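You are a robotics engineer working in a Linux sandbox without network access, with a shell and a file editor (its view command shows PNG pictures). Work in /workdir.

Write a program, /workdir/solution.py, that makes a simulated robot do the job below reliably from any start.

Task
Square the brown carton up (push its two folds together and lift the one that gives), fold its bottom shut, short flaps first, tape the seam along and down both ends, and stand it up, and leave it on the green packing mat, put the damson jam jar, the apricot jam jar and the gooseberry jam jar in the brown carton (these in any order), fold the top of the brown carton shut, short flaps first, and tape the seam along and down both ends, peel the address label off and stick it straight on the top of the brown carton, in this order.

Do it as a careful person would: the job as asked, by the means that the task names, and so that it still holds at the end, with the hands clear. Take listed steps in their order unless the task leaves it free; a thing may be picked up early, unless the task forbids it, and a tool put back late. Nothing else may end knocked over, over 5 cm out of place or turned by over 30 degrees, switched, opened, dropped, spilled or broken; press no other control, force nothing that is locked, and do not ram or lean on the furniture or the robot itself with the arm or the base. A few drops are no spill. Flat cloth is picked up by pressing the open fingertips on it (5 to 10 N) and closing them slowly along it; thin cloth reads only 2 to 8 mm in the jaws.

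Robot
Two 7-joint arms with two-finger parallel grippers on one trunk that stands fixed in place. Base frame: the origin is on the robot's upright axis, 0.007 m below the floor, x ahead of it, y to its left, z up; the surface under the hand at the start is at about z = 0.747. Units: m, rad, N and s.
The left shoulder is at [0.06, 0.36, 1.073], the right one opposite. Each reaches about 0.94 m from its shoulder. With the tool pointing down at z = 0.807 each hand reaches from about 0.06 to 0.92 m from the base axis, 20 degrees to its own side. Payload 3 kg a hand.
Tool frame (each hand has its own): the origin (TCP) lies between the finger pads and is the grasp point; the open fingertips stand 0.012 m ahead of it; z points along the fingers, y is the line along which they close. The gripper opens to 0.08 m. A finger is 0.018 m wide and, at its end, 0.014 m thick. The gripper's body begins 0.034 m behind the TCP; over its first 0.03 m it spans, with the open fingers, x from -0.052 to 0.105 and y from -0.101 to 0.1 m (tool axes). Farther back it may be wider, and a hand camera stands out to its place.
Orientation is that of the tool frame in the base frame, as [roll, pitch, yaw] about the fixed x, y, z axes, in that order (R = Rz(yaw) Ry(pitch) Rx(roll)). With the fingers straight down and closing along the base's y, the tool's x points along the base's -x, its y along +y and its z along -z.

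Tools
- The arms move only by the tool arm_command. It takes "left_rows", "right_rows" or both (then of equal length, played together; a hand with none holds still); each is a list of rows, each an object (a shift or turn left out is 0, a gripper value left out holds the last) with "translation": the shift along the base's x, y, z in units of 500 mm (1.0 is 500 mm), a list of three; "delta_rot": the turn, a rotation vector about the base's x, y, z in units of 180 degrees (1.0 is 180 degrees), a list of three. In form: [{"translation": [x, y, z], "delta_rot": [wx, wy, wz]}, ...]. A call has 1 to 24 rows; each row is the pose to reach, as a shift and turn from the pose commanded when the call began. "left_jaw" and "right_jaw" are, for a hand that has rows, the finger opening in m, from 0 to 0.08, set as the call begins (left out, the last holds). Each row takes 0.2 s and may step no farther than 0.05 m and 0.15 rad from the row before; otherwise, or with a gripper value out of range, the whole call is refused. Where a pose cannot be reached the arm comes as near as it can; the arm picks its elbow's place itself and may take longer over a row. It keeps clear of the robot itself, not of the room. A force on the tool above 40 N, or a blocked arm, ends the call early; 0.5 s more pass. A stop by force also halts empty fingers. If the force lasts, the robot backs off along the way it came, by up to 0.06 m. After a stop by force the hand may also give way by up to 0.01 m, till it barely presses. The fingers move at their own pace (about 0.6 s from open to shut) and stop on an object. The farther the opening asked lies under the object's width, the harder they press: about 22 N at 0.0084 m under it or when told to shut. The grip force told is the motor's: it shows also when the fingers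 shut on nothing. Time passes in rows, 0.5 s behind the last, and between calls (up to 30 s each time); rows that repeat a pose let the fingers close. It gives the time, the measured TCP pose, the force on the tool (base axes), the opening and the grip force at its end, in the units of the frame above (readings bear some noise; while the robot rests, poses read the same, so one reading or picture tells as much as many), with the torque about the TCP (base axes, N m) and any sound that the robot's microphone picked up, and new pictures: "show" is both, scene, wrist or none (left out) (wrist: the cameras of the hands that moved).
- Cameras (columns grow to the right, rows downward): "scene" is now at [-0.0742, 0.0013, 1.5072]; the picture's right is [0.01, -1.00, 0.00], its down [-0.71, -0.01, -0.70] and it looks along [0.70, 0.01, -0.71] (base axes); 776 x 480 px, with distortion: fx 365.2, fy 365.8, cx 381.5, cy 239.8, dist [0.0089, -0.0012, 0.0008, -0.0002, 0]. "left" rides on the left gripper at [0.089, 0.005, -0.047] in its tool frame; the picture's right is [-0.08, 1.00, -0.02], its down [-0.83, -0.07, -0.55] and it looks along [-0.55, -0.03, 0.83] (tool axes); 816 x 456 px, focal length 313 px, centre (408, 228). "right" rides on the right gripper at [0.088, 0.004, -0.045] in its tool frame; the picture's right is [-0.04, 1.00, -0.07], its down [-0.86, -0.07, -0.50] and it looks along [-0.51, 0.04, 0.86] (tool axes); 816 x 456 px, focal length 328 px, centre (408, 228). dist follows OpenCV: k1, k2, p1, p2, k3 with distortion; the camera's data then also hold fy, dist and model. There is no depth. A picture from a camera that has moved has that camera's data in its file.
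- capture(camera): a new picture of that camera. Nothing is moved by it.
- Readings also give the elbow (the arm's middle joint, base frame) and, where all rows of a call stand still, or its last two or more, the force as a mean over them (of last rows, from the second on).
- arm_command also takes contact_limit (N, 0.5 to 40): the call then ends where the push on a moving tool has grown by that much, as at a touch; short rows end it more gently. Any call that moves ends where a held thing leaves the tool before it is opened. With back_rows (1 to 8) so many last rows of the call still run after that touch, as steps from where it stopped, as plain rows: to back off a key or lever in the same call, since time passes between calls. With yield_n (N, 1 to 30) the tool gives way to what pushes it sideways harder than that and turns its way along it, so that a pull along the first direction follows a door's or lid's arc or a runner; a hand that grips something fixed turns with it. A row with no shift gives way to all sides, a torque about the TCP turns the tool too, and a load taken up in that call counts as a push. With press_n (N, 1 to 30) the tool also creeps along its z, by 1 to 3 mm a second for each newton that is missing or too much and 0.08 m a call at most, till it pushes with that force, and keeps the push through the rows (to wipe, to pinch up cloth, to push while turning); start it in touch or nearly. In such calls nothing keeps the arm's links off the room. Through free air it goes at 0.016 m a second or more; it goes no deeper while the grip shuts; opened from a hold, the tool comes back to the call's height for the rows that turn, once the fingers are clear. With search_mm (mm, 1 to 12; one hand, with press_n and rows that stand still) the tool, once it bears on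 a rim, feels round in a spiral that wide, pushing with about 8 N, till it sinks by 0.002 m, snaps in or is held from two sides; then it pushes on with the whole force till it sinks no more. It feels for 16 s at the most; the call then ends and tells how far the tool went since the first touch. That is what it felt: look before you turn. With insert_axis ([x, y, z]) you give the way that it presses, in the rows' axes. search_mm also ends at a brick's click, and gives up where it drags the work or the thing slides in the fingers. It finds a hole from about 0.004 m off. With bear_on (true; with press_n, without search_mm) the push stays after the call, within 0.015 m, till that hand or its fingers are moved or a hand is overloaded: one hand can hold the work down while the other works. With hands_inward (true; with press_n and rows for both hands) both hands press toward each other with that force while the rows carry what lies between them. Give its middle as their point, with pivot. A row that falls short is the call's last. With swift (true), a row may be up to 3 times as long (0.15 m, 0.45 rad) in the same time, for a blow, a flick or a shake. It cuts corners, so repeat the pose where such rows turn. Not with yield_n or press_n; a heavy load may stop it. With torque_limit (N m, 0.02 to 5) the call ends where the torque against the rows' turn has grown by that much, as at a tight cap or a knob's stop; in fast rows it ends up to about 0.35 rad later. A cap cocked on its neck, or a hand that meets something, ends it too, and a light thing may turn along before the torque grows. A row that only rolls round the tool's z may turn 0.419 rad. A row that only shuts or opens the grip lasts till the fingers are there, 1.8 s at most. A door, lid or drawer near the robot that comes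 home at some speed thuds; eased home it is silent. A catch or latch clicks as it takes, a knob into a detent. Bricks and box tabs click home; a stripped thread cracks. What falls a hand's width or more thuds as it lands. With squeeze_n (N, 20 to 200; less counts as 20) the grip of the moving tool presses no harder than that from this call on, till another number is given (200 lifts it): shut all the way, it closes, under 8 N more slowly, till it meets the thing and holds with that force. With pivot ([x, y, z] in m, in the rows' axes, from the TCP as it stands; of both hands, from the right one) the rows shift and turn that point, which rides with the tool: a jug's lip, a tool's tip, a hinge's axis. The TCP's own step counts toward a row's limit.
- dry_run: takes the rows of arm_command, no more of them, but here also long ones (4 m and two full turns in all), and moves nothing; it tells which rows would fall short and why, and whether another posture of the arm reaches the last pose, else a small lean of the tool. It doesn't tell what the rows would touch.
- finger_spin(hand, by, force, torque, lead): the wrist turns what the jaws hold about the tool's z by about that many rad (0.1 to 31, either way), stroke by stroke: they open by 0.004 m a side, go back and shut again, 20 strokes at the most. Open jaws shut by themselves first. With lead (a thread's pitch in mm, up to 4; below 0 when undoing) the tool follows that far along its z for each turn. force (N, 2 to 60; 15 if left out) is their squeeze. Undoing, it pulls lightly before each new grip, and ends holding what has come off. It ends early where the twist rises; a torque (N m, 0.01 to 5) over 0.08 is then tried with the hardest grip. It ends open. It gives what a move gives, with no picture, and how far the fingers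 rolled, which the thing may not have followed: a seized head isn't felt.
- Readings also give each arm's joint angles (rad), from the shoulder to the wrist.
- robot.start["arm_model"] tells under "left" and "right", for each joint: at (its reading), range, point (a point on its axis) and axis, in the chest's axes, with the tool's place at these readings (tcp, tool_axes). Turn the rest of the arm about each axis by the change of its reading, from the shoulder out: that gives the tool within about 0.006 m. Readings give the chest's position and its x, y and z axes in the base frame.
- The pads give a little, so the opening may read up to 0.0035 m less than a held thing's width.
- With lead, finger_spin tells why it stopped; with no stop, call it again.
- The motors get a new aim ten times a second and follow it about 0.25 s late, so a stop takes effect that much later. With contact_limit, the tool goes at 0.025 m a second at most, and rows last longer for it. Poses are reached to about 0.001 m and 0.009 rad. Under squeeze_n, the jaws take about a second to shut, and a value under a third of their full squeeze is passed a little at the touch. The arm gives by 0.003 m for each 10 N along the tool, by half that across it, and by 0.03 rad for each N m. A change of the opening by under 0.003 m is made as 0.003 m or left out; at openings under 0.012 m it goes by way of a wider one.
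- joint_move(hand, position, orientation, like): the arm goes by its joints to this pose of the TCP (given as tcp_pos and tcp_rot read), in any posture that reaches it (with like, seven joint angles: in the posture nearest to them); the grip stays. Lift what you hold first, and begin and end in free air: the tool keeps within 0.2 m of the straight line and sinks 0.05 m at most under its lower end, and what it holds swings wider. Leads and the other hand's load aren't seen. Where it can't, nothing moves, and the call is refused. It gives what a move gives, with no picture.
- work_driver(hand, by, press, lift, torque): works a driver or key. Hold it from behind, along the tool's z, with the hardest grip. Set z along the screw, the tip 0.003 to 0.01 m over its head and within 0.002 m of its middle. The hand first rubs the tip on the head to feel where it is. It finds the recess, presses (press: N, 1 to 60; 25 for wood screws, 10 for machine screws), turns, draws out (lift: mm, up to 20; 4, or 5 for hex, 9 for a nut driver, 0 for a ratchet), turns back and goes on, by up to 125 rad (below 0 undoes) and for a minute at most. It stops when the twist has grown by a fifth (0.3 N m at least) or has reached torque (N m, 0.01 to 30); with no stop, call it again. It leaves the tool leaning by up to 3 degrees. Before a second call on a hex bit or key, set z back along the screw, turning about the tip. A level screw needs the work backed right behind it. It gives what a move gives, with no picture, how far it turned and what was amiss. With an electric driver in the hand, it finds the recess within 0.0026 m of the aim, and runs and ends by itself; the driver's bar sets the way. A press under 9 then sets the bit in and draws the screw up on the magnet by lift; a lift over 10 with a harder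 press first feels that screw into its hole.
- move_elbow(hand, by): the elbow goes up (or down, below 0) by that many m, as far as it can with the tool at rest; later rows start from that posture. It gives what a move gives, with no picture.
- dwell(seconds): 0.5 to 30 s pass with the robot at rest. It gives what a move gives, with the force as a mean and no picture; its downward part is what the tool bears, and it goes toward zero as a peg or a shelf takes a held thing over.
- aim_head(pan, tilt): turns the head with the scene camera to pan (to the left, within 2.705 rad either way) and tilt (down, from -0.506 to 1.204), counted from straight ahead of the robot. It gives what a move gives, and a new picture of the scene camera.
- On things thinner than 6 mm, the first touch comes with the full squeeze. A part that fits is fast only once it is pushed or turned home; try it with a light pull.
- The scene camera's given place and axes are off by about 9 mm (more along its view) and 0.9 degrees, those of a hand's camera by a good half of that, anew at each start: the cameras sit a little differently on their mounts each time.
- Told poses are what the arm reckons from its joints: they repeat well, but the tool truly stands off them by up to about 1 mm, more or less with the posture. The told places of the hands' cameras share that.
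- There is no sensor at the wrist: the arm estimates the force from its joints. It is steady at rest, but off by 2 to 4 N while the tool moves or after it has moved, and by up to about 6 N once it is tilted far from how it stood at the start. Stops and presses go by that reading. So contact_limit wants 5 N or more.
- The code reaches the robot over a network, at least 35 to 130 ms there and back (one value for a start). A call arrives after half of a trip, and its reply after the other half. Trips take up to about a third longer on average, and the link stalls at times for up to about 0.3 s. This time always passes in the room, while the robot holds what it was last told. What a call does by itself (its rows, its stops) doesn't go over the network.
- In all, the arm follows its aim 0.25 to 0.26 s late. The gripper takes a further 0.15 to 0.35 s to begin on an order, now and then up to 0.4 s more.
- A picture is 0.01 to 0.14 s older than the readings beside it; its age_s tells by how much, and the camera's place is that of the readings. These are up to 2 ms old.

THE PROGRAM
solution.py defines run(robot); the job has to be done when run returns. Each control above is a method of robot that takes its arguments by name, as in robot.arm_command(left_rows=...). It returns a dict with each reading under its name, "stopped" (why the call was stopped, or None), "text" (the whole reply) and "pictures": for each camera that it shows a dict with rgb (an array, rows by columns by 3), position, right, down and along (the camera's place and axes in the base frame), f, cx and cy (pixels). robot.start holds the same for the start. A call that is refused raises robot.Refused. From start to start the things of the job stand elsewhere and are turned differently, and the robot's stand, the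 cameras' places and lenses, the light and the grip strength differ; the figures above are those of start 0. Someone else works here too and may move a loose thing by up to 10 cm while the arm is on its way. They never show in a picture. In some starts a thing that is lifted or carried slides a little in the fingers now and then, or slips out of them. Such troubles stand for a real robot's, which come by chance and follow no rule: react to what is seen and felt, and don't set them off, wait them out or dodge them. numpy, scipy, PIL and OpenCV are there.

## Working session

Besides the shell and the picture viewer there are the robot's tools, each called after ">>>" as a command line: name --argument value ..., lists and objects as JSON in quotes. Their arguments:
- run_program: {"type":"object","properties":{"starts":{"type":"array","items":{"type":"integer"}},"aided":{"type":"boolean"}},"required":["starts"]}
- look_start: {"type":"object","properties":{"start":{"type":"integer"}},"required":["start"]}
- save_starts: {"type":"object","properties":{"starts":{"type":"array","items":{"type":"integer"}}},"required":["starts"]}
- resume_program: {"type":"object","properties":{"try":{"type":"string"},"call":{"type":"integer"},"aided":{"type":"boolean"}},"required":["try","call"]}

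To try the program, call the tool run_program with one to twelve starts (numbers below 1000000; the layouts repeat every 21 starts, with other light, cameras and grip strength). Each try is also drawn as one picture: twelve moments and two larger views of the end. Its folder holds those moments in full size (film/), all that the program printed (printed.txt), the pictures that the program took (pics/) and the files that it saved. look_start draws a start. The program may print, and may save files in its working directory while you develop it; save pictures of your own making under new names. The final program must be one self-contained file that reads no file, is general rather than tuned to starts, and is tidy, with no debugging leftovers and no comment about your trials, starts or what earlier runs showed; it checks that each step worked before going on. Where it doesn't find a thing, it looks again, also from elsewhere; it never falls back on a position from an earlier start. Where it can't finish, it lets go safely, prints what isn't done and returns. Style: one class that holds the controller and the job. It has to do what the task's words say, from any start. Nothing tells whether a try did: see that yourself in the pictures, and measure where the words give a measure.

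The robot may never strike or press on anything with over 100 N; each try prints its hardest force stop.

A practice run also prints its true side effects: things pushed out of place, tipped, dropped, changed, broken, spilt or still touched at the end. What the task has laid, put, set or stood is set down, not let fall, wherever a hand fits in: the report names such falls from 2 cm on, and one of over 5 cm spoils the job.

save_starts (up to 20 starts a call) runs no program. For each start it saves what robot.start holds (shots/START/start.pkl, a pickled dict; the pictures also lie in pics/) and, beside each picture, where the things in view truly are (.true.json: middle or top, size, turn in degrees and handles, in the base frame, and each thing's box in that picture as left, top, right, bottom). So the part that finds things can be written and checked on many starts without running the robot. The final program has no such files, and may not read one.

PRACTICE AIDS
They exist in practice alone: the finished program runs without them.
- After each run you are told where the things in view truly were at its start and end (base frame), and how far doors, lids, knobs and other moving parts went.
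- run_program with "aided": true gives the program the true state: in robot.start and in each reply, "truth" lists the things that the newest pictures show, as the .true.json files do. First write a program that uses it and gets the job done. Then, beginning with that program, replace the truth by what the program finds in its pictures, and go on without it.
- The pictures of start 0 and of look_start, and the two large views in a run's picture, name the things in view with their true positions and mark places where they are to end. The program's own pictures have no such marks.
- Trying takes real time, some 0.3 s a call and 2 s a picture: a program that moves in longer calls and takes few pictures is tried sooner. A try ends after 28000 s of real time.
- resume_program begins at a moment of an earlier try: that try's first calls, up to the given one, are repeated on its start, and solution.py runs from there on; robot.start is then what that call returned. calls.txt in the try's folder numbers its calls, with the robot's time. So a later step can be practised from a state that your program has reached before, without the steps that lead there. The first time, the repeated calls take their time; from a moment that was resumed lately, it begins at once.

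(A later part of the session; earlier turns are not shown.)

```bash
cd /workdir && cat src/a_head.py src/b_move.py
```

```text
"""Erects a flat carton, packs three jam jars into it, tapes it shut and labels it."""
from functools import partial
from types import SimpleNamespace

import cv2
import numpy as np
from scipy.spatial.transform import Rotation

X, Y, Z = np.eye(3)
DEG = np.pi / 180
SIDE = {'left': 1, 'right': -1}
SHOULDER = np.array([0.06, -0.36, 1.073])  # the right one; the left arm is its mirror image
JOINT_LOW = np.array([-2.86, -1.728, -2.86, 0.105, -2.86, -0.576, -3.648])
JOINT_HIGH = np.array([2.86, 1.728, 2.86, 3.037, 2.86, 3.124, 2.077])

# Colours as (log red/green, log green/blue), and the RGB weights that set a colour off from its surroundings.
HUES = {'card': (0.21, 0.32), 'mat': (-0.47, 0.22), 'table': (-0.19, -0.14), 'white': (0.02, 0.04),
        'red': (0.8, 0.05), 'orange': (0.46, 0.46), 'purple': (0.32, -0.48), 'lime': (-0.45, 0.56)}
KINDS = list(HUES) + ['black', 'unseen']
TINTS = {'card': (1, -0.6, -0.4), 'mat': (0, 1, -1), 'white': (0.2, 0.2, 0.6),
         'orange': (1, 0, -1), 'purple': (0.6, -1, 0.4), 'lime': (0, 1, -1)}
LIDS = {'purple': 'damson', 'orange': 'apricot', 'lime': 'gooseberry'}

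# The carton's inner measures, and how far its flaps' creases lie from its middle.
LENGTH, WIDTH, BOARD, FLAP = 0.2, 0.14, 0.0036, 0.0717
LONG_RIM, SHORT_RIM, LID = 0.048, 0.0443, 0.05
END, FLANK = (LENGTH + BOARD) / 2, (WIDTH + BOARD) / 2
BOTTOM, TOP, LONG, SHORT = 0, 1, slice(0, 4, 2), slice(1, 4, 2)
# For each stance: the carton's axes (lengthwise, across, toward its top) and the height of its 'place'.
STANCES = {'lying': (np.array([Y, Z, X]).T, 0), 'inverted': (np.array([X, -Y, -Z]).T, 0.119),
           'on end': (np.array([-Z, -Y, -X]).T, 0.1036), 'on its side': (np.array([-Y, Z, -X]).T, 0.0736),
           'upright': (np.eye(3), LID)}

MAT, LABEL = (0.3, 0.38, 0), (0.088, 0.059, 0)
JAR, FEEDER = 0.063, 0.075  # heights
LEG = np.array([0.012, 0.027, 0.044])  # how far down the carton's ends the tape is pressed on
# The tape gun's axes: from its handle to its roller, to the roll's side, off its side plate; origin under the roll.
ROLLER, HANDLE = np.array([0.1064, -0.061, 0.029]), np.array([-0.0706, -0.027, 0.029])


def but(*kinds):
    return [kind for kind in KINDS if kind not in (*kinds, 'unseen')]


def vec(*values):
    return np.array(values, float)


def unit(v):
    return v / np.linalg.norm(v)


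def turn(axis, angle):
    return Rotation.from_rotvec(unit(axis) * angle).as_matrix()


def heading(angle):
    return vec(np.cos(angle), np.sin(angle), 0)


def wrap(angle, period=2 * np.pi):
    return (angle + period / 2) % period - period / 2


def grid(xs, ys, zs):
    return np.array([(x, y, z) for x in xs for y in ys for z in zs], float)


def patch(length, width, count=5):
    return grid(*[np.linspace(-0.5, 0.5, count) * size for size in (length, width)], [0])


def border(length, width):
    points = patch(1, 1, 7)
    return points[abs(points).max(1) > 0.49] * (length, width, 0)


def ring(radius, heights, count=20):
    return np.array([radius * heading(2 * np.pi * i / count) + z * Z for i in range(count) for z in heights])


def posed(thing, points):
    """Points of a thing's own frame in the base frame."""
    return thing['place'] + np.asarray(points) @ turn(Z, thing['yaw']).T


def clearance(points, thing, *areas):
    """How far points lie outside rectangles (x range, y range) of a thing's frame, seen from above."""
    local = ((points - thing['place']) @ turn(Z, thing['yaw']))[:, None, :2]
    outside = np.maximum(np.array(areas)[..., 0] - local, local - np.array(areas)[..., 1])
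    return (np.linalg.norm(np.maximum(outside, 0), axis=2) + np.minimum(outside.max(2), 0)).min(1)


def pick(image, pixels):
    where = np.float32(pixels).reshape(len(pixels), -1, 2)
    values = cv2.remap(image, where, None, cv2.INTER_LINEAR, borderValue=(np.nan,) * 3)
    return values.reshape(pixels.shape[:-1] + image.shape[2:])


def frame(fingers, camera):
    """Tool axes from the way that the fingers point and the side on which the camera sits."""
    across = unit(np.cross(fingers, camera))
    return np.column_stack([np.cross(across, unit(fingers)), across, unit(fingers)])


def leaning(out, tilt, camera=None):
    """Tool axes with the fingers down and the wrist leaning toward out by tilt degrees."""
    return frame(-Z * np.cos(tilt * DEG) - out * np.sin(tilt * DEG), out if camera is None else camera)


def tip(point, axes, x=0.0, y=0.0):
    """The tool pose that puts a point of the fingertips' plane on the given point."""
    return point - axes @ vec(x, y, 0.012), axes


def moved(pose, shift):
    return pose[0] + shift, pose[1]


class Packer:
    """The robot's controller and the packing job.

    A move that does not go as planned raises InterruptedError, and its step is tried again.
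    A step that cannot be done raises RuntimeError.
    """

    def __init__(self, robot):
        self.robot = robot
        self.reply = robot.start
        self.aim = {hand: self.pose(hand) for hand in SIDE}
        self.trim = {camera: np.zeros(6) for camera in ('scene', *SIDE)}
        self.cast = {camera: np.zeros(2) for camera in self.trim}
        self.table = 0.74
        self.felt = {}
        self.jars, self.spots = {}, {}
        self.box = self.mat = self.gun = self.label = self.overview = self.bay = self.bench = self.shots = None

    # ------------------------------------------------------------------ moving

    def pose(self, hand):
        return vec(*self.reply[hand + '_tcp_pos']), Rotation.from_euler('xyz', self.reply[hand + '_tcp_rot']).as_matrix()

    def force(self, hand):
        return vec(*self.reply[hand + '_wrist_force'])

    def glide(self, ways, step=0.04, swivel=0.13, jaw=None, **options):
        """Takes the hands through their lists of poses together; step and swivel are the most for one row."""
        paths = {hand: [self.aim[hand]] for hand in ways}
        for goals in zip(*ways.values()):
            legs = [(path, *path[-1], *self.change(path[-1], goal)) for path, goal in zip(paths.values(), goals)]
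            count = int(max(max(np.linalg.norm(shift) / step, np.linalg.norm(twist) / swivel)
                            for *_, shift, twist in legs) * 0.999) + 1
            for path, place, axes, shift, twist in legs:
                path += [(place + k * shift, Rotation.from_rotvec(k * twist).as_matrix() @ axes)
                         for k in np.arange(1, count + 1) / count]
        if jaw is not None:
            options.update({hand + '_jaw': jaw for hand in ways})
        for first in range(1, max(map(len, paths.values())), 24):
            for hand, path in paths.items():
                changes = [self.change(self.aim[hand], pose) for pose in path[first:first + 24]]
                options[hand + '_rows'] = [{'translation': (shift / 0.5).tolist(), 'delta_rot': (twist / np.pi).tolist()}
                                           for shift, twist in changes]
            self.order(self.robot.arm_command, {hand: path[:first + 24][-1] for hand, path in paths.items()}, options)

    @staticmethod
    def change(start, goal):
        return goal[0] - start[0], Rotation.from_matrix(goal[1] @ start[1].T).as_rotvec()

    def order(self, control, goals, arguments):
        """Runs one control and keeps track of the poses that the robot was last told."""
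        try:
            self.reply = control(**arguments)
        except self.robot.Refused as refusal:
            raise InterruptedError(f'refused: {refusal}') from None
        self.aim.update(goals)
        if self.reply['stopped']:
            self.aim.update({hand: self.pose(hand) for hand in SIDE})
            raise InterruptedError(self.reply['stopped'])
        short = [hand for hand in goals if f'{hand} hand out of reach' in self.reply['text']]
        self.aim.update({hand: self.pose(hand) for hand in short})
        if any(np.linalg.norm(self.aim[hand][0] - goals[hand][0]) > 0.03 for hand in short):
            raise InterruptedError('out of reach')

    def move(self, hand, *poses, **options):
        self.glide({hand: poses}, **options)

    def move_both(self, pose_of, *stages, **options):
        self.glide({hand: [pose_of(hand, *stage) for stage in stages] for hand in SIDE}, **options)

    def shift(self, hand, *shifts, **options):
        self.move(hand, *[moved(self.aim[hand], shift) for shift in shifts], **options)

    def grip(self, hand, jaw, squeeze=200):
        self.shift(hand, 0 * Z, jaw=jaw, squeeze_n=squeeze)
        return self.reply[hand + '_grip_width']

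    def grasp(self, hand, least, most):
        if not least < self.grip(hand, 0) < most:
            raise InterruptedError('the fingers missed')

    def wait(self, seconds):
        self.reply = self.robot.dwell(seconds=seconds)

    def touch(self, hand, depth):
        """Lowers the hand bit by bit till it presses on something; tells how far it went down."""
        height, idle = self.aim[hand][0][2], self.force(hand)[2]
        for _ in range(int(depth / 0.0015)):
            self.shift(hand, -0.0015 * Z)
            if self.force(hand)[2] - idle > 6:
                return height - self.pose(hand)[0][2]
        raise InterruptedError('nothing to touch')

    @staticmethod
    def posture(hand, place, axes):
        """Joint angles for a tool pose, with the elbow high and the joints far from their stops; None if too far."""
        def between(a, b, axis):
            return np.arctan2((np.cross(a, b) * axis).sum(1), (a * b).sum(1))

        mirror = vec(1, -SIDE[hand], 1)
        x, z = axes[:, 0] * mirror, axes[:, 2] * mirror
        q7 = np.tile(np.linspace(JOINT_LOW[6], JOINT_HIGH[6], 230), 2)
        crank = np.outer(np.sin(q7), np.cross(z, x)) - np.outer(np.cos(q7), x)
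        wrist = place * mirror - 0.207 * z - 0.088 * crank - SHOULDER
        with np.errstate(invalid='ignore', divide='ignore'):
            q4 = 0.467 + np.arccos(((wrist ** 2).sum(1) - 0.3266 ** 2 - 0.3928 ** 2) / (2 * 0.3266 * 0.3928))
            cos, sin = np.cos(q4)[:, None], np.sin(q4)[:, None]
            along, aside = 0.384 + 0.316 * cos + 0.0825 * sin, 0.0825 * (cos - 1) - 0.316 * sin
            a, b = wrist @ z, (wrist * crank).sum(1)
            q6 = wrap(np.arctan2(b, a) + np.repeat([1, -1], 230) * np.arccos(along[:, 0] / np.hypot(a, b)))
            forearm = np.outer(np.cos(q6), z) + crank * np.sin(q6)[:, None]
            under = (wrist - forearm * along) / aside
            hinge, upper = np.cross(forearm, under), forearm * cos - under * sin
            sign = np.sign((np.cross(Z, upper) * hinge).sum(1))
            q1 = np.arctan2(sign * upper[:, 1], sign * upper[:, 0])
            q3 = between(np.column_stack([-np.sin(q1), np.cos(q1), 0 * q1]), hinge, upper)
            q5 = between(hinge, np.cross(crank, z), forearm)
            angles = np.column_stack([q1, sign * np.arccos(upper[:, 2]), q3, q4, q5, q6, q7])
            margin = np.minimum(angles - JOINT_LOW, JOINT_HIGH - angles).min(1)
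        elbow = wrist - 0.384 * forearm + 0.0825 * under
        merit = np.where(margin > 0, elbow[:, 2] + 0.5 * np.minimum(margin, 0.5) - 0.03 * abs(q5), -np.inf)
        return angles[merit.argmax()].tolist() if (margin > 0).any() else None

    def swing(self, hand, pose):
        """Goes through free air to a pose by the joints, and so into a good posture."""
        like = self.posture(hand, *pose)
        arguments = dict(hand=hand, position=pose[0].tolist(), like=like,
                         orientation=Rotation.from_matrix(pose[1]).as_euler('xyz').tolist())
        for _ in range(3 if like else 0):
            try:
                return self.order(self.robot.joint_move, {hand: pose}, arguments)
            except InterruptedError as trouble:
                if not str(trouble).startswith('refused'):
                    raise
        return self.move(hand, pose)

    def stand_by(self, *hands, aside=0.0):
        """Brings the hands high up beside the carton, from where their cameras see all of it."""
        middle = np.clip(self.panels(self.box).mean((0, 1)), (0.62, -0.25, 0), (0.72, 0.1, 0))
        for hand in hands or SIDE:
            out = SIDE[hand] * Y
            self.swing(hand, (middle + 0.24 * out + vec(-0.02 - aside, 0, self.table + 0.34 + aside), leaning(out, 15)))

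    def let_go(self):
        """Eases the fingers open and draws the hands out and up."""
        for hand in SIDE:
            place, axes = self.aim[hand]
            back = place - 0.02 * axes[:, 2]
            try:
                self.grip(hand, min(self.reply[hand + '_grip_width'] + 0.014, 0.08))
                self.move(hand, (back, axes), (vec(*back[:2], max(back[2], self.table + 0.28)), axes), step=0.015)
            except InterruptedError:
                continue
```

```bash
cd /workdir && cat src/c_see.py
```

```text
    # ------------------------------------------------------------------ seeing

    def look(self, *cameras):
        self.wait(0.5)
        return [self.develop(name, self.robot.capture(camera=name)['pictures'][name]) for name in cameras]

    def develop(self, camera, picture):
        axes = np.column_stack([picture[name] for name in ('right', 'down', 'along')])
        shot = SimpleNamespace(camera=camera, rgb=cv2.GaussianBlur(np.asarray(picture['rgb'], np.float32), (0, 0), 0.8),
                               place=vec(*picture['position']), axes=Rotation.from_matrix(axes).as_matrix(),
                               focal=vec(picture['f'], picture.get('fy', picture['f'])), dist=picture.get('dist'),
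                               centre=vec(picture['cx'], picture['cy']) - 0.5)
        self.sort_colours(shot)
        return shot

    def sort_colours(self, shot):
        """Notes the hue and the kind of colour of each pixel."""
        shot.hue = -np.diff(np.log(shot.rgb + 4)) - np.float32(self.cast[shot.camera])
        shot.kind = np.int8(np.argmin([((shot.hue - np.float32(hue)) ** 2).sum(-1) for hue in HUES.values()], axis=0))
        light = shot.rgb.max(-1) / np.median(shot.rgb.max(-1))
        for name, least in (('white', 0.8), ('table', 0.55)):
            shot.kind[(shot.kind == KINDS.index(name)) & (light < least)] = KINDS.index('black')
        shot.kind[[0, -1]] = shot.kind[:, [0, -1]] = KINDS.index('unseen')

    def balance(self, shots):
        """Learns each camera's colour cast from the flat carton."""
        points = self.panels(self.box).mean(1)
        for camera in self.cast:
            hues = [self.sample(shot, shot.hue, points) for shot in shots if shot.camera == camera]
            self.cast[camera] += np.nan_to_num(np.nanmedian(hues, (0, 1)) - HUES['card'])
        for shot in shots:
            self.sort_colours(shot)

    def project(self, shot, points, trim=None):
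        """Where points of the base frame lie in a picture. The trim corrects the camera's told mounting."""
        trim = self.trim[shot.camera] if trim is None else trim
        local = (points - shot.place - shot.axes @ trim[:3]) @ (shot.axes @ cv2.Rodrigues(trim[3:])[0])
        flat = np.clip(local[..., :2] / np.maximum(local[..., 2:], 1e-3), -8, 8)
        if shot.dist is not None:
            k1, k2, p1, p2, k3 = shot.dist
            r2 = np.minimum((flat ** 2).sum(-1, keepdims=True), 3)
            skew = vec(p2, p1)
            flat = flat * (1 + r2 * (k1 + r2 * (k2 + r2 * k3)) + 2 * (flat @ skew)[..., None]) + r2 * skew
        return flat * shot.focal + shot.centre

    def sample(self, shot, image, points):
        """What an image of this shot holds at points of the base frame; nan outside of it."""
        return pick(image, self.project(shot, points))

    @staticmethod
    def shows(shot, pixels, kinds):
        """Whether these pixels have one of these kinds of colour."""
        rows, columns = shot.kind.shape
        u, v = np.moveaxis((pixels + 0.5).astype(int), -1, 0)
        return np.array([name in kinds for name in KINDS])[shot.kind[v.clip(0, rows - 1), u.clip(0, columns - 1)]]

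    def share(self, shots, points, kinds):
        """The share of the points that the pictures show in these kinds of colour."""
        hits, seen = 0, 0.1
        for shot in shots:
            pixels = self.project(shot, points)
            hits = hits + self.shows(shot, pixels, kinds).mean(-1)
            seen = seen + self.shows(shot, pixels, but()).mean(-1)
        return hits / np.maximum(seen, len(shots) / 3)

    def search(self, shots, marks, places, yaws=(0,)):
        """The place and yaw at which all marks (points, kinds of colour) agree best with the pictures."""
        scores = np.array([np.prod([self.share(shots, places[:, None] + points @ turn(Z, yaw).T, kinds)
                                    for points, kinds in marks], axis=0) for yaw in yaws])
        i, j = np.unravel_index(scores.argmax(), scores.shape)
        return {'place': places[j].copy(), 'yaw': yaws[i], 'score': scores[i, j]}

    def edges(self, shot, solids, kinds, reach, trim=None):
        """Pairs points on the joint outline of convex solids with colour edges up to reach pixels away."""
        pixels = self.project(shot, np.vstack(solids), trim)
        covered = np.zeros(shot.kind.shape, np.uint8)
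        samples, first = [], 0
        for solid in solids:
            hull = first + cv2.convexHull(np.float32(pixels[first:first + len(solid)]), returnPoints=False).ravel()
            first += len(solid)
            cv2.fillConvexPoly(covered, np.int32(pixels[hull] * 16), 1, shift=4)
            for a, b in zip(hull, np.roll(hull, -1)):
                count = min(int(np.linalg.norm(pixels[b] - pixels[a]) / 5 + 0.7), 80)
                samples += [(a, b, (k + 0.5) / count) for k in range(count)]
        a, b, share = np.reshape(samples, (-1, 3)).T
        a, b = a.astype(int), b.astype(int)
        blend = np.eye(first)[a] * (1 - share[:, None]) + np.eye(first)[b] * share[:, None]
        spots = self.project(shot, blend @ np.vstack(solids), trim)
        normals = (pixels[b] - pixels[a]) @ np.array([[0, -1], [1, 0]])
        normals /= np.linalg.norm(normals, axis=1, keepdims=True)
        beyond = spots + 2.5 * normals
        keep = ~self.shows(shot, beyond, ['unseen'])
        keep[keep] = covered[tuple((beyond[keep] + 0.5).astype(int).T[::-1])] == 0
        blend, spots, normals = blend[keep], spots[keep], normals[keep]
        if not keep.any():
            return blend, spots, normals, 0
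        reach = round(reach * max(1, 0.3 / np.linalg.norm(np.vstack(solids).mean(0) - shot.place)))
        steps = np.arange(-reach - 1.5, reach + 1.6, 0.5)
        lines = np.float32(spots[:, None] + steps[:, None] * normals[:, None])
        profile = cv2.remap(shot.rgb, lines[..., 0], lines[..., 1], cv2.INTER_CUBIC) @ vec(*TINTS[kinds[0]])
        fall = profile[:, :-4] - profile[:, 4:]
        lines, across = lines[:, 3:-3], 3 * normals[:, None]
        before, here, after = fall[:, :-2], fall[:, 1:-1], fall[:, 2:]
        crest = (here > before) & (here >= after) & (here > 4)
        crest &= self.shows(shot, lines - across, kinds) & ~self.shows(shot, lines + across, [*kinds, 'unseen'])
        found = np.flatnonzero(crest.any(1))
        best = found, (here * crest / (1 + (steps[3:-3] / reach) ** 2))[found].argmax(1)
        shift = 0.25 * (after - before)[best] / (2 * here - before - after)[best]
        return blend[found], lines[best] + shift[:, None] * normals[found], normals[found], len(spots)

    def fit(self, shots, shape, guess, slack, reaches=(20, 12, 6, 4, 3, 3)):
        """Adjusts the entries of a guess that slack names till the shape's outlines lie on the pictures' edges.

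        The shape maps such a state to (solids, kinds of colour) pairs. The result's 'match' is the share of the
        outline that lies on an edge.
        """
        spread = np.concatenate([np.ravel(value) for value in slack.values()])
        ends = np.cumsum([np.size(value) for value in slack.values()])
        free = np.eye(len(spread))[spread > 0]

        def state(x):
            changes = np.split(x @ free * spread, ends[:-1])
            return {**guess, **{name: guess[name] + change.reshape(np.shape(guess[name]))
                                for name, change in zip(slack, changes)}}

        def misses(x):
            now = state(x)
            corners = [np.vstack(solids) for solids, _ in shape(now)]
            return np.concatenate([((self.project(shot, blend @ corners[part], now.get(shot.camera)) - spots)
                                    * normals).sum(1) for shot, part, blend, spots, normals, _ in pairs])

        x = np.zeros(len(free))
        for reach in reaches:
            at = state(x)
            pairs = [(shot, part, *self.edges(shot, solids, kinds, reach, at.get(shot.camera)))
                     for part, (solids, kinds) in enumerate(shape(at)) for shot in shots]
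            miss = misses(x)
            slope = np.column_stack([(misses(x + 1e-3 * e) - miss) / 1e-3 for e in np.eye(len(x))])
            step = np.zeros(len(x))
            for scale in np.geomspace(reach, reach / 6, 6):
                weight = 1 / (1 + ((miss + slope @ step) / scale) ** 2) / 4
                step = -np.linalg.solve(slope.T * weight @ slope + np.eye(len(x)), slope.T * weight @ miss + x)
            x = x + step
        return {**state(x), 'match': (abs(misses(x)) < 1.2).sum() / max(sum(pair[-1] for pair in pairs), 1)}

    def panels(self, box):
        """The corners of the carton's four walls and eight flaps."""
        slant = vec(-np.cos(box['angle']), np.sin(box['angle']), 0)
        solids = []
        for wall, (along, span, other, rim) in enumerate([(X, LENGTH, -WIDTH * slant, LONG_RIM),
                                                          (slant, WIDTH, LENGTH * X, SHORT_RIM),
                                                          (-X, LENGTH, WIDTH * slant, LONG_RIM),
                                                          (-slant, WIDTH, -LENGTH * X, SHORT_RIM)]):
            out = np.cross(along, Z)
            middle = (other + BOARD * out) / 2
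            slab = grid((-0.5, 0.5), (-0.5, 0.5), (0, 1))
            solids.append(middle - rim * Z + slab @ np.array([(span + 0.0024) * along, BOARD * out, 2 * rim * Z]))
            for end, fold in zip((-Z, Z), box['flaps'][:, wall]):
                cos, sin = np.cos(fold), np.sin(fold)
                solids.append(middle + rim * end + slab @ np.array(
                    [(span - 0.005) * along, BOARD * (cos * out + sin * end), FLAP * (cos * end - sin * out)]))
        solids = np.array(solids)
        if box['stance'] == 'lying':
            solids += WIDTH / 2 * slant + BOARD * Y
        return posed(box, solids @ STANCES[box['stance']][0].T)

    def carton_shape(self, box):
        return [(self.panels(box), ('card', 'orange'))]

    def gun_shape(self, gun):
        web = np.array([(x, y, z) for x, y in ((0.047, 0.028), (0.115, -0.054)) for z in (0.005, 0.053)])
        solids = ring(0.0537, (0.0055, 0.054), 28), grid((-0.188, -0.06), (-0.037, -0.017), (0.0146, 0.0437)), web
        return [([posed(gun, solid) for solid in solids], ('orange', 'red', 'card'))]

    def sheet_shape(self, size, kind):
        return lambda sheet: [([posed(sheet, grid((-0.5, 0.5), (-0.5, 0.5), [0]) * size)], (kind,))]

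    def table_top(self, step, height=0.0, near=None, span=0.13):
        """Places over the table: all that are within reach, or those around a given one."""
        if near is None:
            return grid(np.arange(0.45, 1.0, step), np.arange(-0.85, 0.65, step), [self.table + height])
        offsets = np.arange(-span, span + step / 2, step)
        return grid(near[0] + offsets, near[1] + offsets, [self.table + height])

    def locate(self, shots, marks, height, step, yaws=(0,), near=None, avoid=()):
        """A coarse search for marks, and a finer one around its result."""
        places = self.table_top(step, height, near)
        for thing in avoid:
            places = places[np.linalg.norm(places - thing['place'], axis=1) > 0.05]
        found = self.search(shots, marks, places, yaws)
        yaws = found['yaw'] + np.ptp(yaws) / len(yaws) * np.linspace(-0.8, 0.8, min(len(yaws), 5))
        return self.search(shots, marks, self.table_top(step / 3, height, found['place'], step), yaws)

    def calibrate(self, doubt):
        """Corrects the cameras' mountings till all survey pictures agree on the flat carton's outline."""
        shots, box = self.overview
        mounting = vec(0.003, 0.003, 0.009, 0.006, 0.006, 0.006)
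        guess = {**box, **self.trim, 'place': vec(*box['place'][:2], self.table)}
        slack = dict(place=vec(0.02, 0.02, doubt), yaw=0.1, scene=2 * mounting, left=mounting, right=mounting)
        box = self.fit(shots, self.carton_shape, guess, slack, (24, 16, 10, 6, 4, 3, 3))
        trim = {camera: box.pop(camera) for camera in self.trim}
        if box['match'] < 0.45:
            return None
        self.overview, self.trim, self.table = (shots, box), trim, box['place'][2]
        return box

    def find_flat_carton(self, shots):
        marks = [(patch(0.21, 0.31), ['card']), (border(0.27, 0.375), but('card'))]
        found = self.locate(shots[:5], marks, 0.005, 0.03, np.arange(-90, 90, 12) * DEG)
        for yaw in (found['yaw'], wrap(found['yaw'] + np.pi)):
            self.overview = shots, dict(place=found['place'] + WIDTH / 2 * heading(yaw + np.pi / 2), yaw=yaw,
                                      angle=2 * DEG, flaps=np.zeros((2, 4)), stance='lying')
            box = self.calibrate(0.01)
            if box is None:
                return None
            # The slot between the upper layer's flaps tells the carton's bottom from its top.
            if self.shade(shots, box, -0.04) > self.shade(shots, box, -0.1):
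                return box
        return None

    def shade(self, shots, box, offset):
        """How much darker than the card beside it a line across the flat carton's flaps is."""
        points = posed(box, grid((-0.1, -0.085, -0.07, 0.07, 0.085, 0.1), offset + vec(-0.01, 0, 0.01), [0.01]))
        return np.nansum([(self.sample(shot, shot.rgb, points)[:, 0].reshape(-1, 3) @ vec(1, -2, 1)).clip(-40, 40)
                          for shot in shots])

    def card_map(self, shot):
        """How much each fourth pixel speaks for the carton; brown counts in full only in front of the table."""
        kind = shot.kind[::4, ::4]
        v, u = np.indices(kind.shape).reshape(2, -1)
        rays = np.column_stack([(4 * np.column_stack([u, v]) - shot.centre) / shot.focal, 1 + 0 * u]) @ shot.axes.T
        ground = shot.place + rays * (self.table - shot.place[2]) / np.minimum(rays[:, 2:], -0.01)
        on_table = clearance(ground, self.mat, ((-0.2, 0.15), (-0.35, 0.35))).reshape(kind.shape) < 0
        worth = vec(*[{'card': 1, 'orange': 1, 'mat': -2, 'table': -2}.get(name, -0.2) for name in KINDS])[kind]
        return np.minimum(worth, 0.1 + on_table) * (4 * np.linalg.norm(self.mat['place'] - shot.place) / shot.focal[0]) ** 2

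    def cover(self, shots, maps, box):
        solids, total = self.panels(box), 0
        for shot, worth in zip(shots, maps):
            mask = np.zeros(worth.shape, np.uint8)
            for corners in self.project(shot, solids):
                cv2.fillConvexPoly(mask, cv2.convexHull(np.int32(corners * 4)), 1, shift=4)
            total += worth[mask > 0].sum()
        return 3000 * total

    def rims(self, shots, end, box):
        """How well the pictures bear out the visible rims of the flaps at one end of the carton."""
        corners = self.panels(box).reshape(12, 2, 2, 2, 3).mean(2)
        origins = corners[:, 0, 0]
        sides = corners[:, (1, 0), (0, 1)] - origins[:, None]
        normals = np.cross(sides[:, 0], sides[:, 1])[:, None]
        to_panel = np.linalg.inv(np.hstack([sides, normals / np.linalg.norm(normals, axis=2, keepdims=True)]))
        stretches = np.linspace([(0, 0.3), (1, 0.3), (0.05, 1), (0.35, 1), (0.65, 1)],
                                [(0, 0.95), (1, 0.95), (0.35, 1), (0.65, 1), (0.95, 1)], 8, axis=1).reshape(-1, 2)
        points = (origins[:, None] + stretches @ sides)[1 + end::3].reshape(-1, 3)
        local, total = (points - origins[:, None]) @ to_panel, 0
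        for shot in shots:
            eye = (shot.place - origins[:, None]) @ to_panel
            crossing = local + (eye - local) * (local[..., 2:] / (local - eye + 1e-9)[..., 2:])
            hidden = ((local[..., 2] * np.sign(eye[..., 2]) < -0.003) & (abs(crossing[..., :2] - 0.5) < 0.52).all(2)).any(0)
            pixels = self.project(shot, points).reshape(-1, 8, 2)
            across = (pixels[:, -1] - pixels[:, 0]) @ np.array([[0, -1], [1, 0]])
            length = np.linalg.norm(across, axis=1) + 1e-9
            width = np.linspace(-1, 1, 7) * max(2, 0.004 * shot.focal[0] / np.linalg.norm(box['place'] - shot.place))
            strips = pixels[:, :, None] + width[:, None] * (across / length[:, None])[:, None, None]
            contrast = np.ptp(np.log(pick(shot.rgb, strips).mean(1) + 20), axis=1).max(1)
            weight = (1 - hidden.reshape(-1, 8).mean(1)) * np.minimum(length / 20, np.tile((0.3, 0.3, 1, 1, 1), 4))
            total += np.nansum(weight * (np.tanh(contrast / 0.25) - 0.5))
        return total

    @staticmethod
    def tune(box, dials, merit):
        """Tries the notches of each dial (entry, notch, count to either side) in turn, and keeps the best."""
        for name, notch, count in dials:
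            trials = {k: {**box, name: box[name] + k * notch} for k in range(-count, count + 1)}
            sound = [k for k, trial in trials.items() if trial['angle'] > 0 and abs(trial['flaps']).max() < 1.9]
            box = trials[max([0, *sound], key=lambda k: merit(trials[k]) - min(0.1 * abs(k), 0.5))]
        return box

    def find_carton(self, shots, box, loose=None):
        """Finds the carton from a guess: by the area that it covers, then by its edges.

        Loose names what else may be far from the guess: the 'angle' between its walls, or the flaps of BOTTOM or TOP.
        """
        cover = partial(self.cover, shots, [self.card_map(shot) for shot in shots])
        dials = [('place', 0.02 * X), ('place', 0.02 * Y), ('yaw', 0.12)] + [('angle', 0.3)] * (loose == 'angle')
        box = self.tune(box, [(name, size * notch, 5) for size in (1, 1, 0.4, 0.2) for name, notch in dials], cover)
        slack = dict(place=vec(0.01, 0.01, 0), yaw=0.1, angle=min(0.1, box['angle'] / 4), flaps=np.full((2, 4), 0.02))
        if loose in (BOTTOM, TOP):
            box = self.fit(shots, self.carton_shape, box, slack, (12, 8, 5))
            dials = [('flaps', 0.07 * one, 50) for one in np.eye(8).reshape(2, 4, 2, 4)[loose]]
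            box = self.tune(box, 2 * dials, partial(self.rims, shots, loose))
        box = self.fit(shots, self.carton_shape, box, slack, (12, 8, 5, 4, 3, 3))
        return {**box, 'score': cover(box) * box['match']}

    def find_mat(self, shots):
        marks = [(border(0.27, 0.35), ['mat']), (border(0.27, 0.35), ['mat', 'card']),
                 (border(0.33, 0.41), but('mat'))]
        found = self.locate(shots[:5], marks, 0, 0.024, np.arange(-40, 41, 8) * DEG)
        mat = self.fit(shots, self.sheet_shape(MAT, 'mat'), found, dict(place=vec(0.01, 0.01, 0), yaw=0.1), (12, 6, 3))
        return mat if mat['match'] > 0.15 else None

    def find_gun(self, shots, near=None):
        handle = grid(np.linspace(-0.175, -0.075, 5), [-0.027], [0.04])
        marks = [(ring(0.02, [0.054], 4), ['red']), (ring(0.045, [0.05], 6), ['orange']), (handle, ['red']),
                 (grid((-0.17, -0.12), (-0.08, 0.03), [0.02]), but('red'))]
        found = self.locate(shots[:5], marks, 0, 0.021, np.arange(-180, 180, 10) * DEG, near)
        gun = self.fit(shots, self.gun_shape, found, dict(place=vec(0.01, 0.01, 0), yaw=0.1), (10, 6, 4, 3, 3))
        return gun if gun['match'] > 0.3 else None

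    def find_jar(self, shots, kind, near=None, floor=0.0):
        """The middle of the top of the lid of this colour."""
        def lid(jar):
            return [([jar['place'] + ring(0.0215, (0, -jar['skirt']))], (kind,))]

        top = np.vstack([ring(0.016, [0], 8), 0 * Z])
        marks = [(top, [kind]), (top, but('table')), (ring(0.036, [0], 12), but(kind, 'red', 'white'))]
        slack, likely = dict(place=vec(0.01, 0.01, 0.002), skirt=0.01), []
        for _ in range(3):
            found = self.locate(shots, marks, floor + JAR, 0.01, near=near, avoid=likely)
            likely.append(self.fit(shots, lid, {**found, 'skirt': 0.013}, slack, (8, 5, 3, 3, 2)))
        jar = max(likely, key=lambda jar: jar['match'] ** 2 * jar['score'])
        return jar if jar['match'] > 0.25 and jar['score'] > 0.15 else None

    def find_label(self, shots, near=None):
        rim = grid((-0.01, 0.03, 0.06, 0.09), (-0.045, 0.045), [0])
        marks = [(patch(0.07, 0.044, 3), ['white']), (np.vstack([rim, 0.06 * X, 0.09 * X]), ['black']),
                 (border(0.2, 0.2) + 0.04 * X, but('black'))]
        found = self.locate(shots, marks, FEEDER, 0.021, np.arange(-90, 91, 15) * DEG, near)
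        slack = dict(place=vec(0.01, 0.01, 0.001), yaw=0.1)
        label = self.fit(shots, self.sheet_shape(LABEL, 'white'), found, slack, (10, 6, 4, 3, 3))
        return label if label['match'] > 0.3 else None
```

```bash
cd /workdir && sed -n 1,330p src/d_job.py
```

```text
    # ------------------------------------------------------------------ keeping track

    def tour(self, aside=0.0):
        """Pictures of the whole table, with the hands' cameras turned every way."""
        def pose(hand, x, y, z, bearing, tilt):
            return vec(x - aside, SIDE[hand] * (y + aside), z + aside), leaning(heading(SIDE[hand] * bearing * DEG), tilt)

        for hand in SIDE:
            self.swing(hand, pose(hand, 0.5, 0.42, 1.1, 180, 10))
        shots = self.look('scene', *SIDE)
        for view in ((0.56, 0.19, 1.03, 165, 0), (0.68, 0.24, 1.03, 30, -15), (0.64, 0.24, 1.08, 90, 15)):
            self.move_both(pose, view, jaw=0.08)
            shots += self.look(*SIDE)
        return shots

    def seek(self, name, find, shots=None):
        """Finds a thing in the given pictures, or else in new ones from elsewhere."""
        found = find(shots) if shots else None
        for aside in (0.0, 0.04, 0.08):
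            found = found or find(self.tour(aside))
        if not found:
            raise RuntimeError(f'the {name} is not to be found')
        return found

    def home_in(self, hand, name, find, thing, hover):
        """Hovers over a thing and follows it till it is seen where the hand expects it."""
        for _ in range(5):
            hover(thing)
            seen = find(self.look(hand, 'scene'), near=thing['place'])
            if seen and np.linalg.norm(seen['place'] - thing['place']) < 0.012:
                return seen
            self.shift(hand, 0.06 * Z)
            if not seen:
                self.let_go()
            thing = seen or self.seek(name, find)
        raise RuntimeError(f'the {name} cannot be pinned down')

    def expect(self, stance, place, yaw):
        """The carton as it would be in another stance and place."""
        return {**self.box, 'stance': stance, 'yaw': yaw, 'place': vec(*place[:2], self.table + STANCES[stance][1])}

    def inspect(self, loose=None, others=()):
        """Looks at the carton from three sides; others are the stances that it may have instead of the expected."""
        for aside in (0.0, 0.05, 0.1):
            self.stand_by(aside=aside)
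            self.move_both(self.aim.get, (), jaw=0.08)
            self.shots = self.look('scene', *SIDE)
            box = self.find_carton(self.shots, self.box, loose)
            if box['match'] < 0.55:
                guesses = [self.expect(stance, box['place'], self.box['yaw'] + quarter * np.pi / 2)
                           for stance in {self.box['stance'], *others} for quarter in (0, -1, 1)]
                box = max([box] + [self.find_carton(self.shots, guess, loose) for guess in guesses],
                          key=lambda found: found['score'])
            if box['match'] > 0.35:
                self.box = box
                return
        raise RuntimeError('the carton is not to be made out')

    def check_unmoved(self, *hands):
        """Breaks off if the table shows where the carton was."""
        walls = self.panels(self.box)[::3]
        points = (0.75 * walls + 0.25 * walls.mean(1, keepdims=True)).reshape(-1, 3)
        if self.share(self.look('scene', *hands), 0.9 * points + 0.1 * points.mean(0), ['table', 'mat']) > 0.05:
            raise InterruptedError('the carton has moved')

    def attempt(self, action, *arguments):
        try:
            action(*arguments)
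            return True
        except InterruptedError:
            self.let_go()
            return False

    def achieve(self, action, done, tries=3, **expected):
        """Repeats an action on the carton, with a look after each time, till it has worked."""
        for _ in range(tries):
            if done():
                return True
            self.attempt(action)
            self.inspect(**expected)
        return done()

    @staticmethod
    def require(fact, failure):
        if not fact:
            raise RuntimeError(failure)

    def is_at(self, goal, distance, angle):
        return (np.linalg.norm((self.box['place'] - goal['place'])[:2]) < distance
                and abs(wrap(self.box['yaw'] - goal['yaw'])) < angle * DEG)

    def ahead_and_left(self):
        return turn(Z, self.box['yaw']).T[:2]

    # ------------------------------------------------------------------ making room

    def survey(self):
        """Finds everything, and chooses where to square the carton (bay), work on it (bench) and keep the jars."""
        self.box = self.seek('carton', self.find_flat_carton)
        shots = self.overview[0]
        self.balance(shots)
        self.mat = self.seek('mat', self.find_mat, shots)
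        self.gun = self.seek('tape gun', self.find_gun, shots)
        self.label = self.seek('label', self.find_label, shots)
        for kind, name in LIDS.items():
            self.jars[kind] = self.seek(name + ' jar', partial(self.find_jar, kind=kind), shots)
        self.plan(shots)

    def plan(self, shots):
        feeder = posed(self.label, np.vstack([border(0.12, 0.12) + 0.04 * X, border(*LABEL[:2])]))
        roll = np.vstack(self.gun_shape(self.gun)[0][0][::2])
        handle = posed(self.gun, grid(np.linspace(-0.188, -0.06, 6), (-0.037, -0.017), [0]))
        hands, cameras = ((-0.118, 0.118), (-0.28, 0.16)), ((-0.035, 0.035), (-0.37, 0.23))
        x, y, _ = self.mat['place']

        def merit(bay):
            room = min(clearance(np.vstack([feeder, roll]), bay, hands, cameras).min(),
                       clearance(handle, bay, hands).min(), 0.02)
            return (room + 0.1 * min(clearance(handle, bay, cameras).min(), 0.01) - 0.03 * abs(bay['yaw'])
                    - abs(bay['place'] - 0.67 * X) @ (0.06, 0.03, 0))

        places = grid(np.arange(max(0.6, x - 0.13), x + 0.01, 0.01), y + np.arange(-0.1, 0.13, 0.01), [self.table])
        self.bay = max(({'place': place, 'yaw': yaw} for place in places for yaw in np.arange(-12, 13, 4) * DEG), key=merit)
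        easiest = vec(0.66, min(-0.06, 0.66 - x, feeder[:, 1].min() - 0.215), self.table)
        on_mat = np.clip((easiest - self.mat['place']) @ turn(Z, self.mat['yaw']), (-0.043, -0.1, 0), (0.043, 0.1, 0))
        self.bench = {'place': posed(self.mat, on_mat), 'yaw': 0.0}

        spots = posed(self.mat, grid(np.arange(-0.15, 0.1, 0.01), np.arange(-0.615, -0.35, 0.01), [0]))
        bare = self.share(shots, (spots[:, None] + ring(0.05, [0], 8))[:, :, None], ['table']).min(1)
        room = np.min([clearance(spots, self.gun, ((-0.19, 0.125), (-0.075, 0.055)), ((-0.135, -0.04), (-0.13, 0.075))),
                       clearance(spots, self.bay, hands, cameras), 0.8 - np.hypot(*(spots - SHOULDER).T[:2]),
                       *[np.hypot(*(spots - jar['place']).T[:2]) - 0.03 for jar in self.jars.values()]], axis=0)
        for kind in LIDS:
            self.spots[kind] = spots[np.argmax(np.minimum(room, 0.05) + 0.1 * np.minimum(bare, 0.25)
                                               - spots @ (0.01, 0.02, 0))]
            room[np.linalg.norm(spots - self.spots[kind], axis=1) < 0.078] = -1

    def lift_jar(self, kind, height):
        """Takes a jar by its lid with the right hand; returns the tool's axes."""
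        def grip_pose(jar, above):
            reach = (jar['place'] - SHOULDER) * (1, 1, 0)
            lack = np.linalg.norm(reach) - 0.75
            axes = leaning(unit(reach), -280 * lack) if lack > 0.02 else leaning(-unit(reach), 0)
            return vec(*jar['place'][:2], self.table + height) - above * axes[:, 2], axes

        def hover(jar):
            self.swing('right', grip_pose(jar, 0.16))
            self.move('right', grip_pose(jar, 0.05), jaw=0.062)

        find = partial(self.find_jar, kind=kind)
        jar = self.jars[kind] = self.home_in('right', LIDS[kind] + ' jar', find, self.jars[kind], hover)
        self.move('right', moved(grip_pose(jar, 0), 0.025 * Z), grip_pose(jar, 0), step=0.012)
        self.grasp('right', 0.034, 0.056)
        self.shift('right', 0.03 * Z, step=0.006)
        self.move('right', grip_pose(jar, 0.1), step=0.02)
        return self.aim['right'][1]

    def park_jar(self, kind):
        height, spot = JAR - 0.004, self.spots[kind]
        axes = self.lift_jar(kind, height)
        down = vec(*spot[:2], self.table + height), axes
        self.move('right', moved(down, 0.085 * Z), moved(down, 0.012 * Z), step=0.025)
        self.jars[kind] = {'place': spot + JAR * Z}
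        self.move('right', down, step=0.004)
        self.grip('right', 0.062)
        self.shift('right', 0.13 * Z)

    def make_room(self):
        self.survey()
        for kind in sorted(LIDS, key=lambda lid: np.linalg.norm(self.jars[lid]['place'] - SHOULDER)):
            self.require(any(self.attempt(self.park_jar, kind) for _ in range(4)), 'a jar is in the way')
        self.inspect()
        self.achieve(self.drag, lambda: self.is_at(self.bay, 0.008, 4), tries=6)
        self.require(self.is_at(self.bay, 0.02, 12), 'the flat carton will not slide')

    def drag(self):
        """Slides the flat carton toward the bay under the fingertips; circling helps it to follow a wide turn."""
        hand = 'left' if max(posed(thing, -0.06 * Y)[1] for thing in (self.box, self.bay)) > 0.03 else 'right'
        twist = np.clip(wrap(self.bay['yaw'] - self.box['yaw']), -1.6, 1.6)
        bearing = (wrap(self.box['yaw'] + twist / 2 - SIDE[hand] * 0.6, np.pi) + SIDE[hand] * (np.pi / 2 + 0.6)
                   - twist / 2)

        def pose(thing, share, height):
            return posed(thing, vec(0, -0.06, height)), leaning(heading(bearing + share * twist), 0)

        self.swing(hand, pose(self.box, 0, 0.16))
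        self.move(hand, pose(self.box, 0, 0.1), jaw=0.08)
        self.check_unmoved(hand)
        self.move(hand, pose(self.box, 0, 0.029), step=0.015)
        self.touch(hand, 0.02)
        height = self.aim[hand][0][2] - self.table
        circles = int(abs(twist) / (35 * DEG) + 0.8)
        way = [pose(self.bay, 0 if circles else 1.2, height)]
        way += [moved(pose(self.bay, 1.15 * k, height), 0.02 * (X - heading(2 * np.pi * circles * k)))
                for k in np.linspace(0, 1, 12 * circles + 1)[1:]]
        self.move(hand, *way, step=0.014)
        self.box = self.expect('lying', self.bay['place'], self.box['yaw'] + 0.9 * twist)
        self.shift(hand, 0.2 * Z)

    # ------------------------------------------------------------------ erecting the carton

    def fold_pose(self, hand, across, height, tilt):
        """The fingertips' inner edge beside the lying carton."""
        left = self.ahead_and_left()[1]
        point = vec(*self.box['place'][:2], self.felt.get(hand, self.table) + height) + across * left
        return tip(point, leaning(SIDE[hand] * left, tilt), -0.009)

    def push_square(self):
        """Pushes the two folds together, lifts the right one and bends it past square, for it springs back."""
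        start = max(self.box['angle'] / DEG, 2) if self.box['angle'] > 5 * DEG else 2

        def pose(hand, angle, gap=0.0, above=0.0):
            eased = min(1, angle / 34)
            slide = np.diff(np.interp((start, angle), (25, 70), (0, -0.04)))[0]
            if hand == 'left':
                across = 0.0927 + 0.006 * eased + np.interp(angle, (68, 84, 92), (0, 0.012, 0.026))
                return self.fold_pose(hand, across + slide + gap, 0.0025 + 0.005 * eased + above, 7.5 + 10.5 * eased)
            across = -0.092 - 0.007 * eased - WIDTH * np.cos(angle * DEG)
            height = 0.0045 + WIDTH * np.sin(angle * DEG) - 0.005 * eased + np.interp(angle, (100, 135), (0, 0.002))
            return self.fold_pose(hand, across + slide - gap, height + above, 4)

        self.move_both(pose, (start, 0.018, 0.11), jaw=0.05)
        self.check_unmoved(*SIDE)
        self.move_both(pose, (start, 0.018, 0.005), step=0.02)
        if not self.felt and start == 2:
            self.feel_table()
        self.move_both(pose, (start, 0.014), (start,), step=0.004)
        self.move_both(pose, *[(angle,) for angle in np.linspace(start, max(start, 92), 46)])
        left = self.ahead_and_left()[1]
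        self.shift('left', 0.01 * left, 0.02 * left + 0.1 * Z, 0.17 * left + 0.2 * Z)
        self.move('right', *[pose('right', angle) for angle in range(94, 135, 2)])
        self.wait(8)
        self.move('right', *[pose('right', angle, 0, 0.002) for angle in range(130, 99, -5)], pose('right', 96, 0, 0.012),
                  pose('right', 92, 0, 0.08))
        self.box = {**self.box, 'angle': np.pi / 2, 'place': self.box['place'] - 0.04 * (start < 45) * left}

    def feel_table(self):
        """Touches the table beside both folds, and tunes the cameras to the height found."""
        felt = {}
        for hand, across in (('right', -0.255), ('left', 0.115)):
            self.move(hand, self.fold_pose(hand, across, 0.007, 0))
            felt[hand] = self.table + 0.007 - self.touch(hand, 0.02)
        self.felt, self.table = felt, np.mean(list(felt.values()))
        self.calibrate(0.0004)
        self.box = self.expect('lying', self.box['place'], self.box['yaw'])

    def square_up(self):
        self.achieve(self.push_square, lambda: self.box['angle'] > 80 * DEG, tries=4, loose='angle')
        self.require(self.box['angle'] > 70 * DEG, 'the carton will not open')

    def tip_up(self, stance, yaw):
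        """Takes the lying carton by its upper near flap and tips it up over its far edge onto the bench."""
        ahead, left = self.ahead_and_left()
        corners = (self.panels(self.box) - vec(0, 0, self.table)) @ turn(Z, self.box['yaw'])
        depth = STANCES[stance][1]
        middle = corners[::3].mean((0, 1))
        height = corners[::3].mean(1)[:, 2].max()
        length = depth + 0.056 + (SHORT_RIM if self.box['stance'] == 'on end' else LONG_RIM)
        edge = ahead * (middle[0] + depth) + left * middle[1] + self.table * Z
        x, y, _ = self.bench['place']
        goal = vec(min(x, 0.66 - 0.3 * y * (stance == 'upright')), y, self.table)
        reach = edge - length * ahead - SHOULDER
        skew = np.clip(np.arctan2(reach[1], reach[0]) - 30 * DEG - wrap(self.box['yaw']), -0.3, 0.15)

        def pose(share, back=0.0):
            tilt = turn(Z, wrap(self.box['yaw']) * (1 - share)) @ turn(Y, share * np.pi / 2)
            pivot = edge + share * (goal - height / 2 * X - edge)
            return pivot + tilt @ vec(-length - back, 0, height), tilt @ frame(heading(skew), -Y)

        self.swing('right', moved(pose(0, 0.03), (0.33 - height) * Z))
        self.move('right', pose(0, 0.045), jaw=0.04, step=0.03)
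        self.check_unmoved('right')
        self.move('right', pose(0), step=0.015)
        self.grasp('right', 0.0015, 0.008)
        self.move('right', *[pose(share) for share in np.linspace(0.125, 1, 8)], step=0.015, swivel=0.07)
        self.box = self.expect(stance, goal, yaw)
        self.grip('right', 0.04)
        self.shift('right', 0.04 * Z, vec(-0.06, -0.04, 0.09), step=0.02)

    def slide_to(self, goal, wall):
        """Slides and turns the standing carton by the upright flap of the wall in that direction of its own frame."""
        start = dict(self.box)
        rim = 0.056 + (SHORT_RIM if wall[0] else LONG_RIM)

        def pose(share):
            yaw = start['yaw'] + share * wrap(goal['yaw'] - start['yaw'])
            place = start['place'] + share * (goal['place'] - start['place']) * (1, 1, 0)
            side = turn(Z, yaw) @ np.cross(wall, Z)
            return posed({'place': place, 'yaw': yaw}, wall * (END, FLANK, 0) + rim * Z), leaning(side, 15)

        self.move('right', moved(pose(0), 0.045 * Z), jaw=0.05)
        self.check_unmoved('right')
        self.move('right', pose(0), step=0.015)
        self.grasp('right', 0.0015, 0.008)
        self.move('right', *[pose(share) for share in np.linspace(0.125, 1, 8)], step=0.015, swivel=0.1)
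        self.box = self.expect(start['stance'], goal['place'], goal['yaw'])
        self.grip('right', 0.04)
        self.shift('right', 0.04 * Z, vec(-0.04, -0.04, 0.08), step=0.02)

    def crease_bottom_short_flaps(self):
        """Bends both short flaps deep into the inverted carton, so that they spring back to level."""
        def pose(hand, outward, height, tilt=30):
            out = SIDE[hand] * self.ahead_and_left()[0]
            axes = leaning(out, tilt, self.ahead_and_left()[1])
            return tip(self.box['place'] + out * (END + outward) + Z * (SHORT_RIM + height), axes, y=-SIDE[hand] * 0.04)

        for hand in SIDE:
            self.swing(hand, pose(hand, 0.03, 0.15))
        self.move_both(pose, (0.03, 0.1), jaw=0.08)
        self.check_unmoved(*SIDE)
        self.move_both(pose, (0.03, 0.055))
        way = [(-0.035, 0.02), (-0.03, 0), (-0.028, -0.018), (-0.024, -0.026), (-0.019, -0.03, 25)]
        self.move_both(pose, (-0.02, 0.045), *way, (-0.016, -0.031, 22.5), step=0.008)
        self.wait(10)
        self.box['flaps'][BOTTOM, SHORT] = np.pi / 2
        self.move_both(pose, *way[::-1], (-0.035, 0.04), (0, 0.14), step=0.012)

    def flap_pose(self, hand, angle, radius, tilt, above=0.0, face=1):
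        """Both fingertips on the outer (face 1) or inner face of the long flap on that hand's side."""
        out = SIDE[hand] * self.ahead_and_left()[1]
        point = self.on_flap(out, FLANK, LONG_RIM + above, angle, radius, face)
        return tip(point, leaning(out, tilt), -0.0085 * face)

    def end_flap_pose(self, hand, angle, radius, above=0.0, *, face, tilt, aside, finger):
        """One fingertip on a short flap: the near one for the left hand, the far one for the right."""
        ahead, out = SIDE[hand] * self.ahead_and_left()
        axes = leaning(out, tilt)
        point = self.on_flap(-ahead, END, SHORT_RIM + above, angle, radius, face) + aside * out
        return tip(point, axes, 0.0085, -finger * np.sign(axes[:, 1] @ ahead))
```

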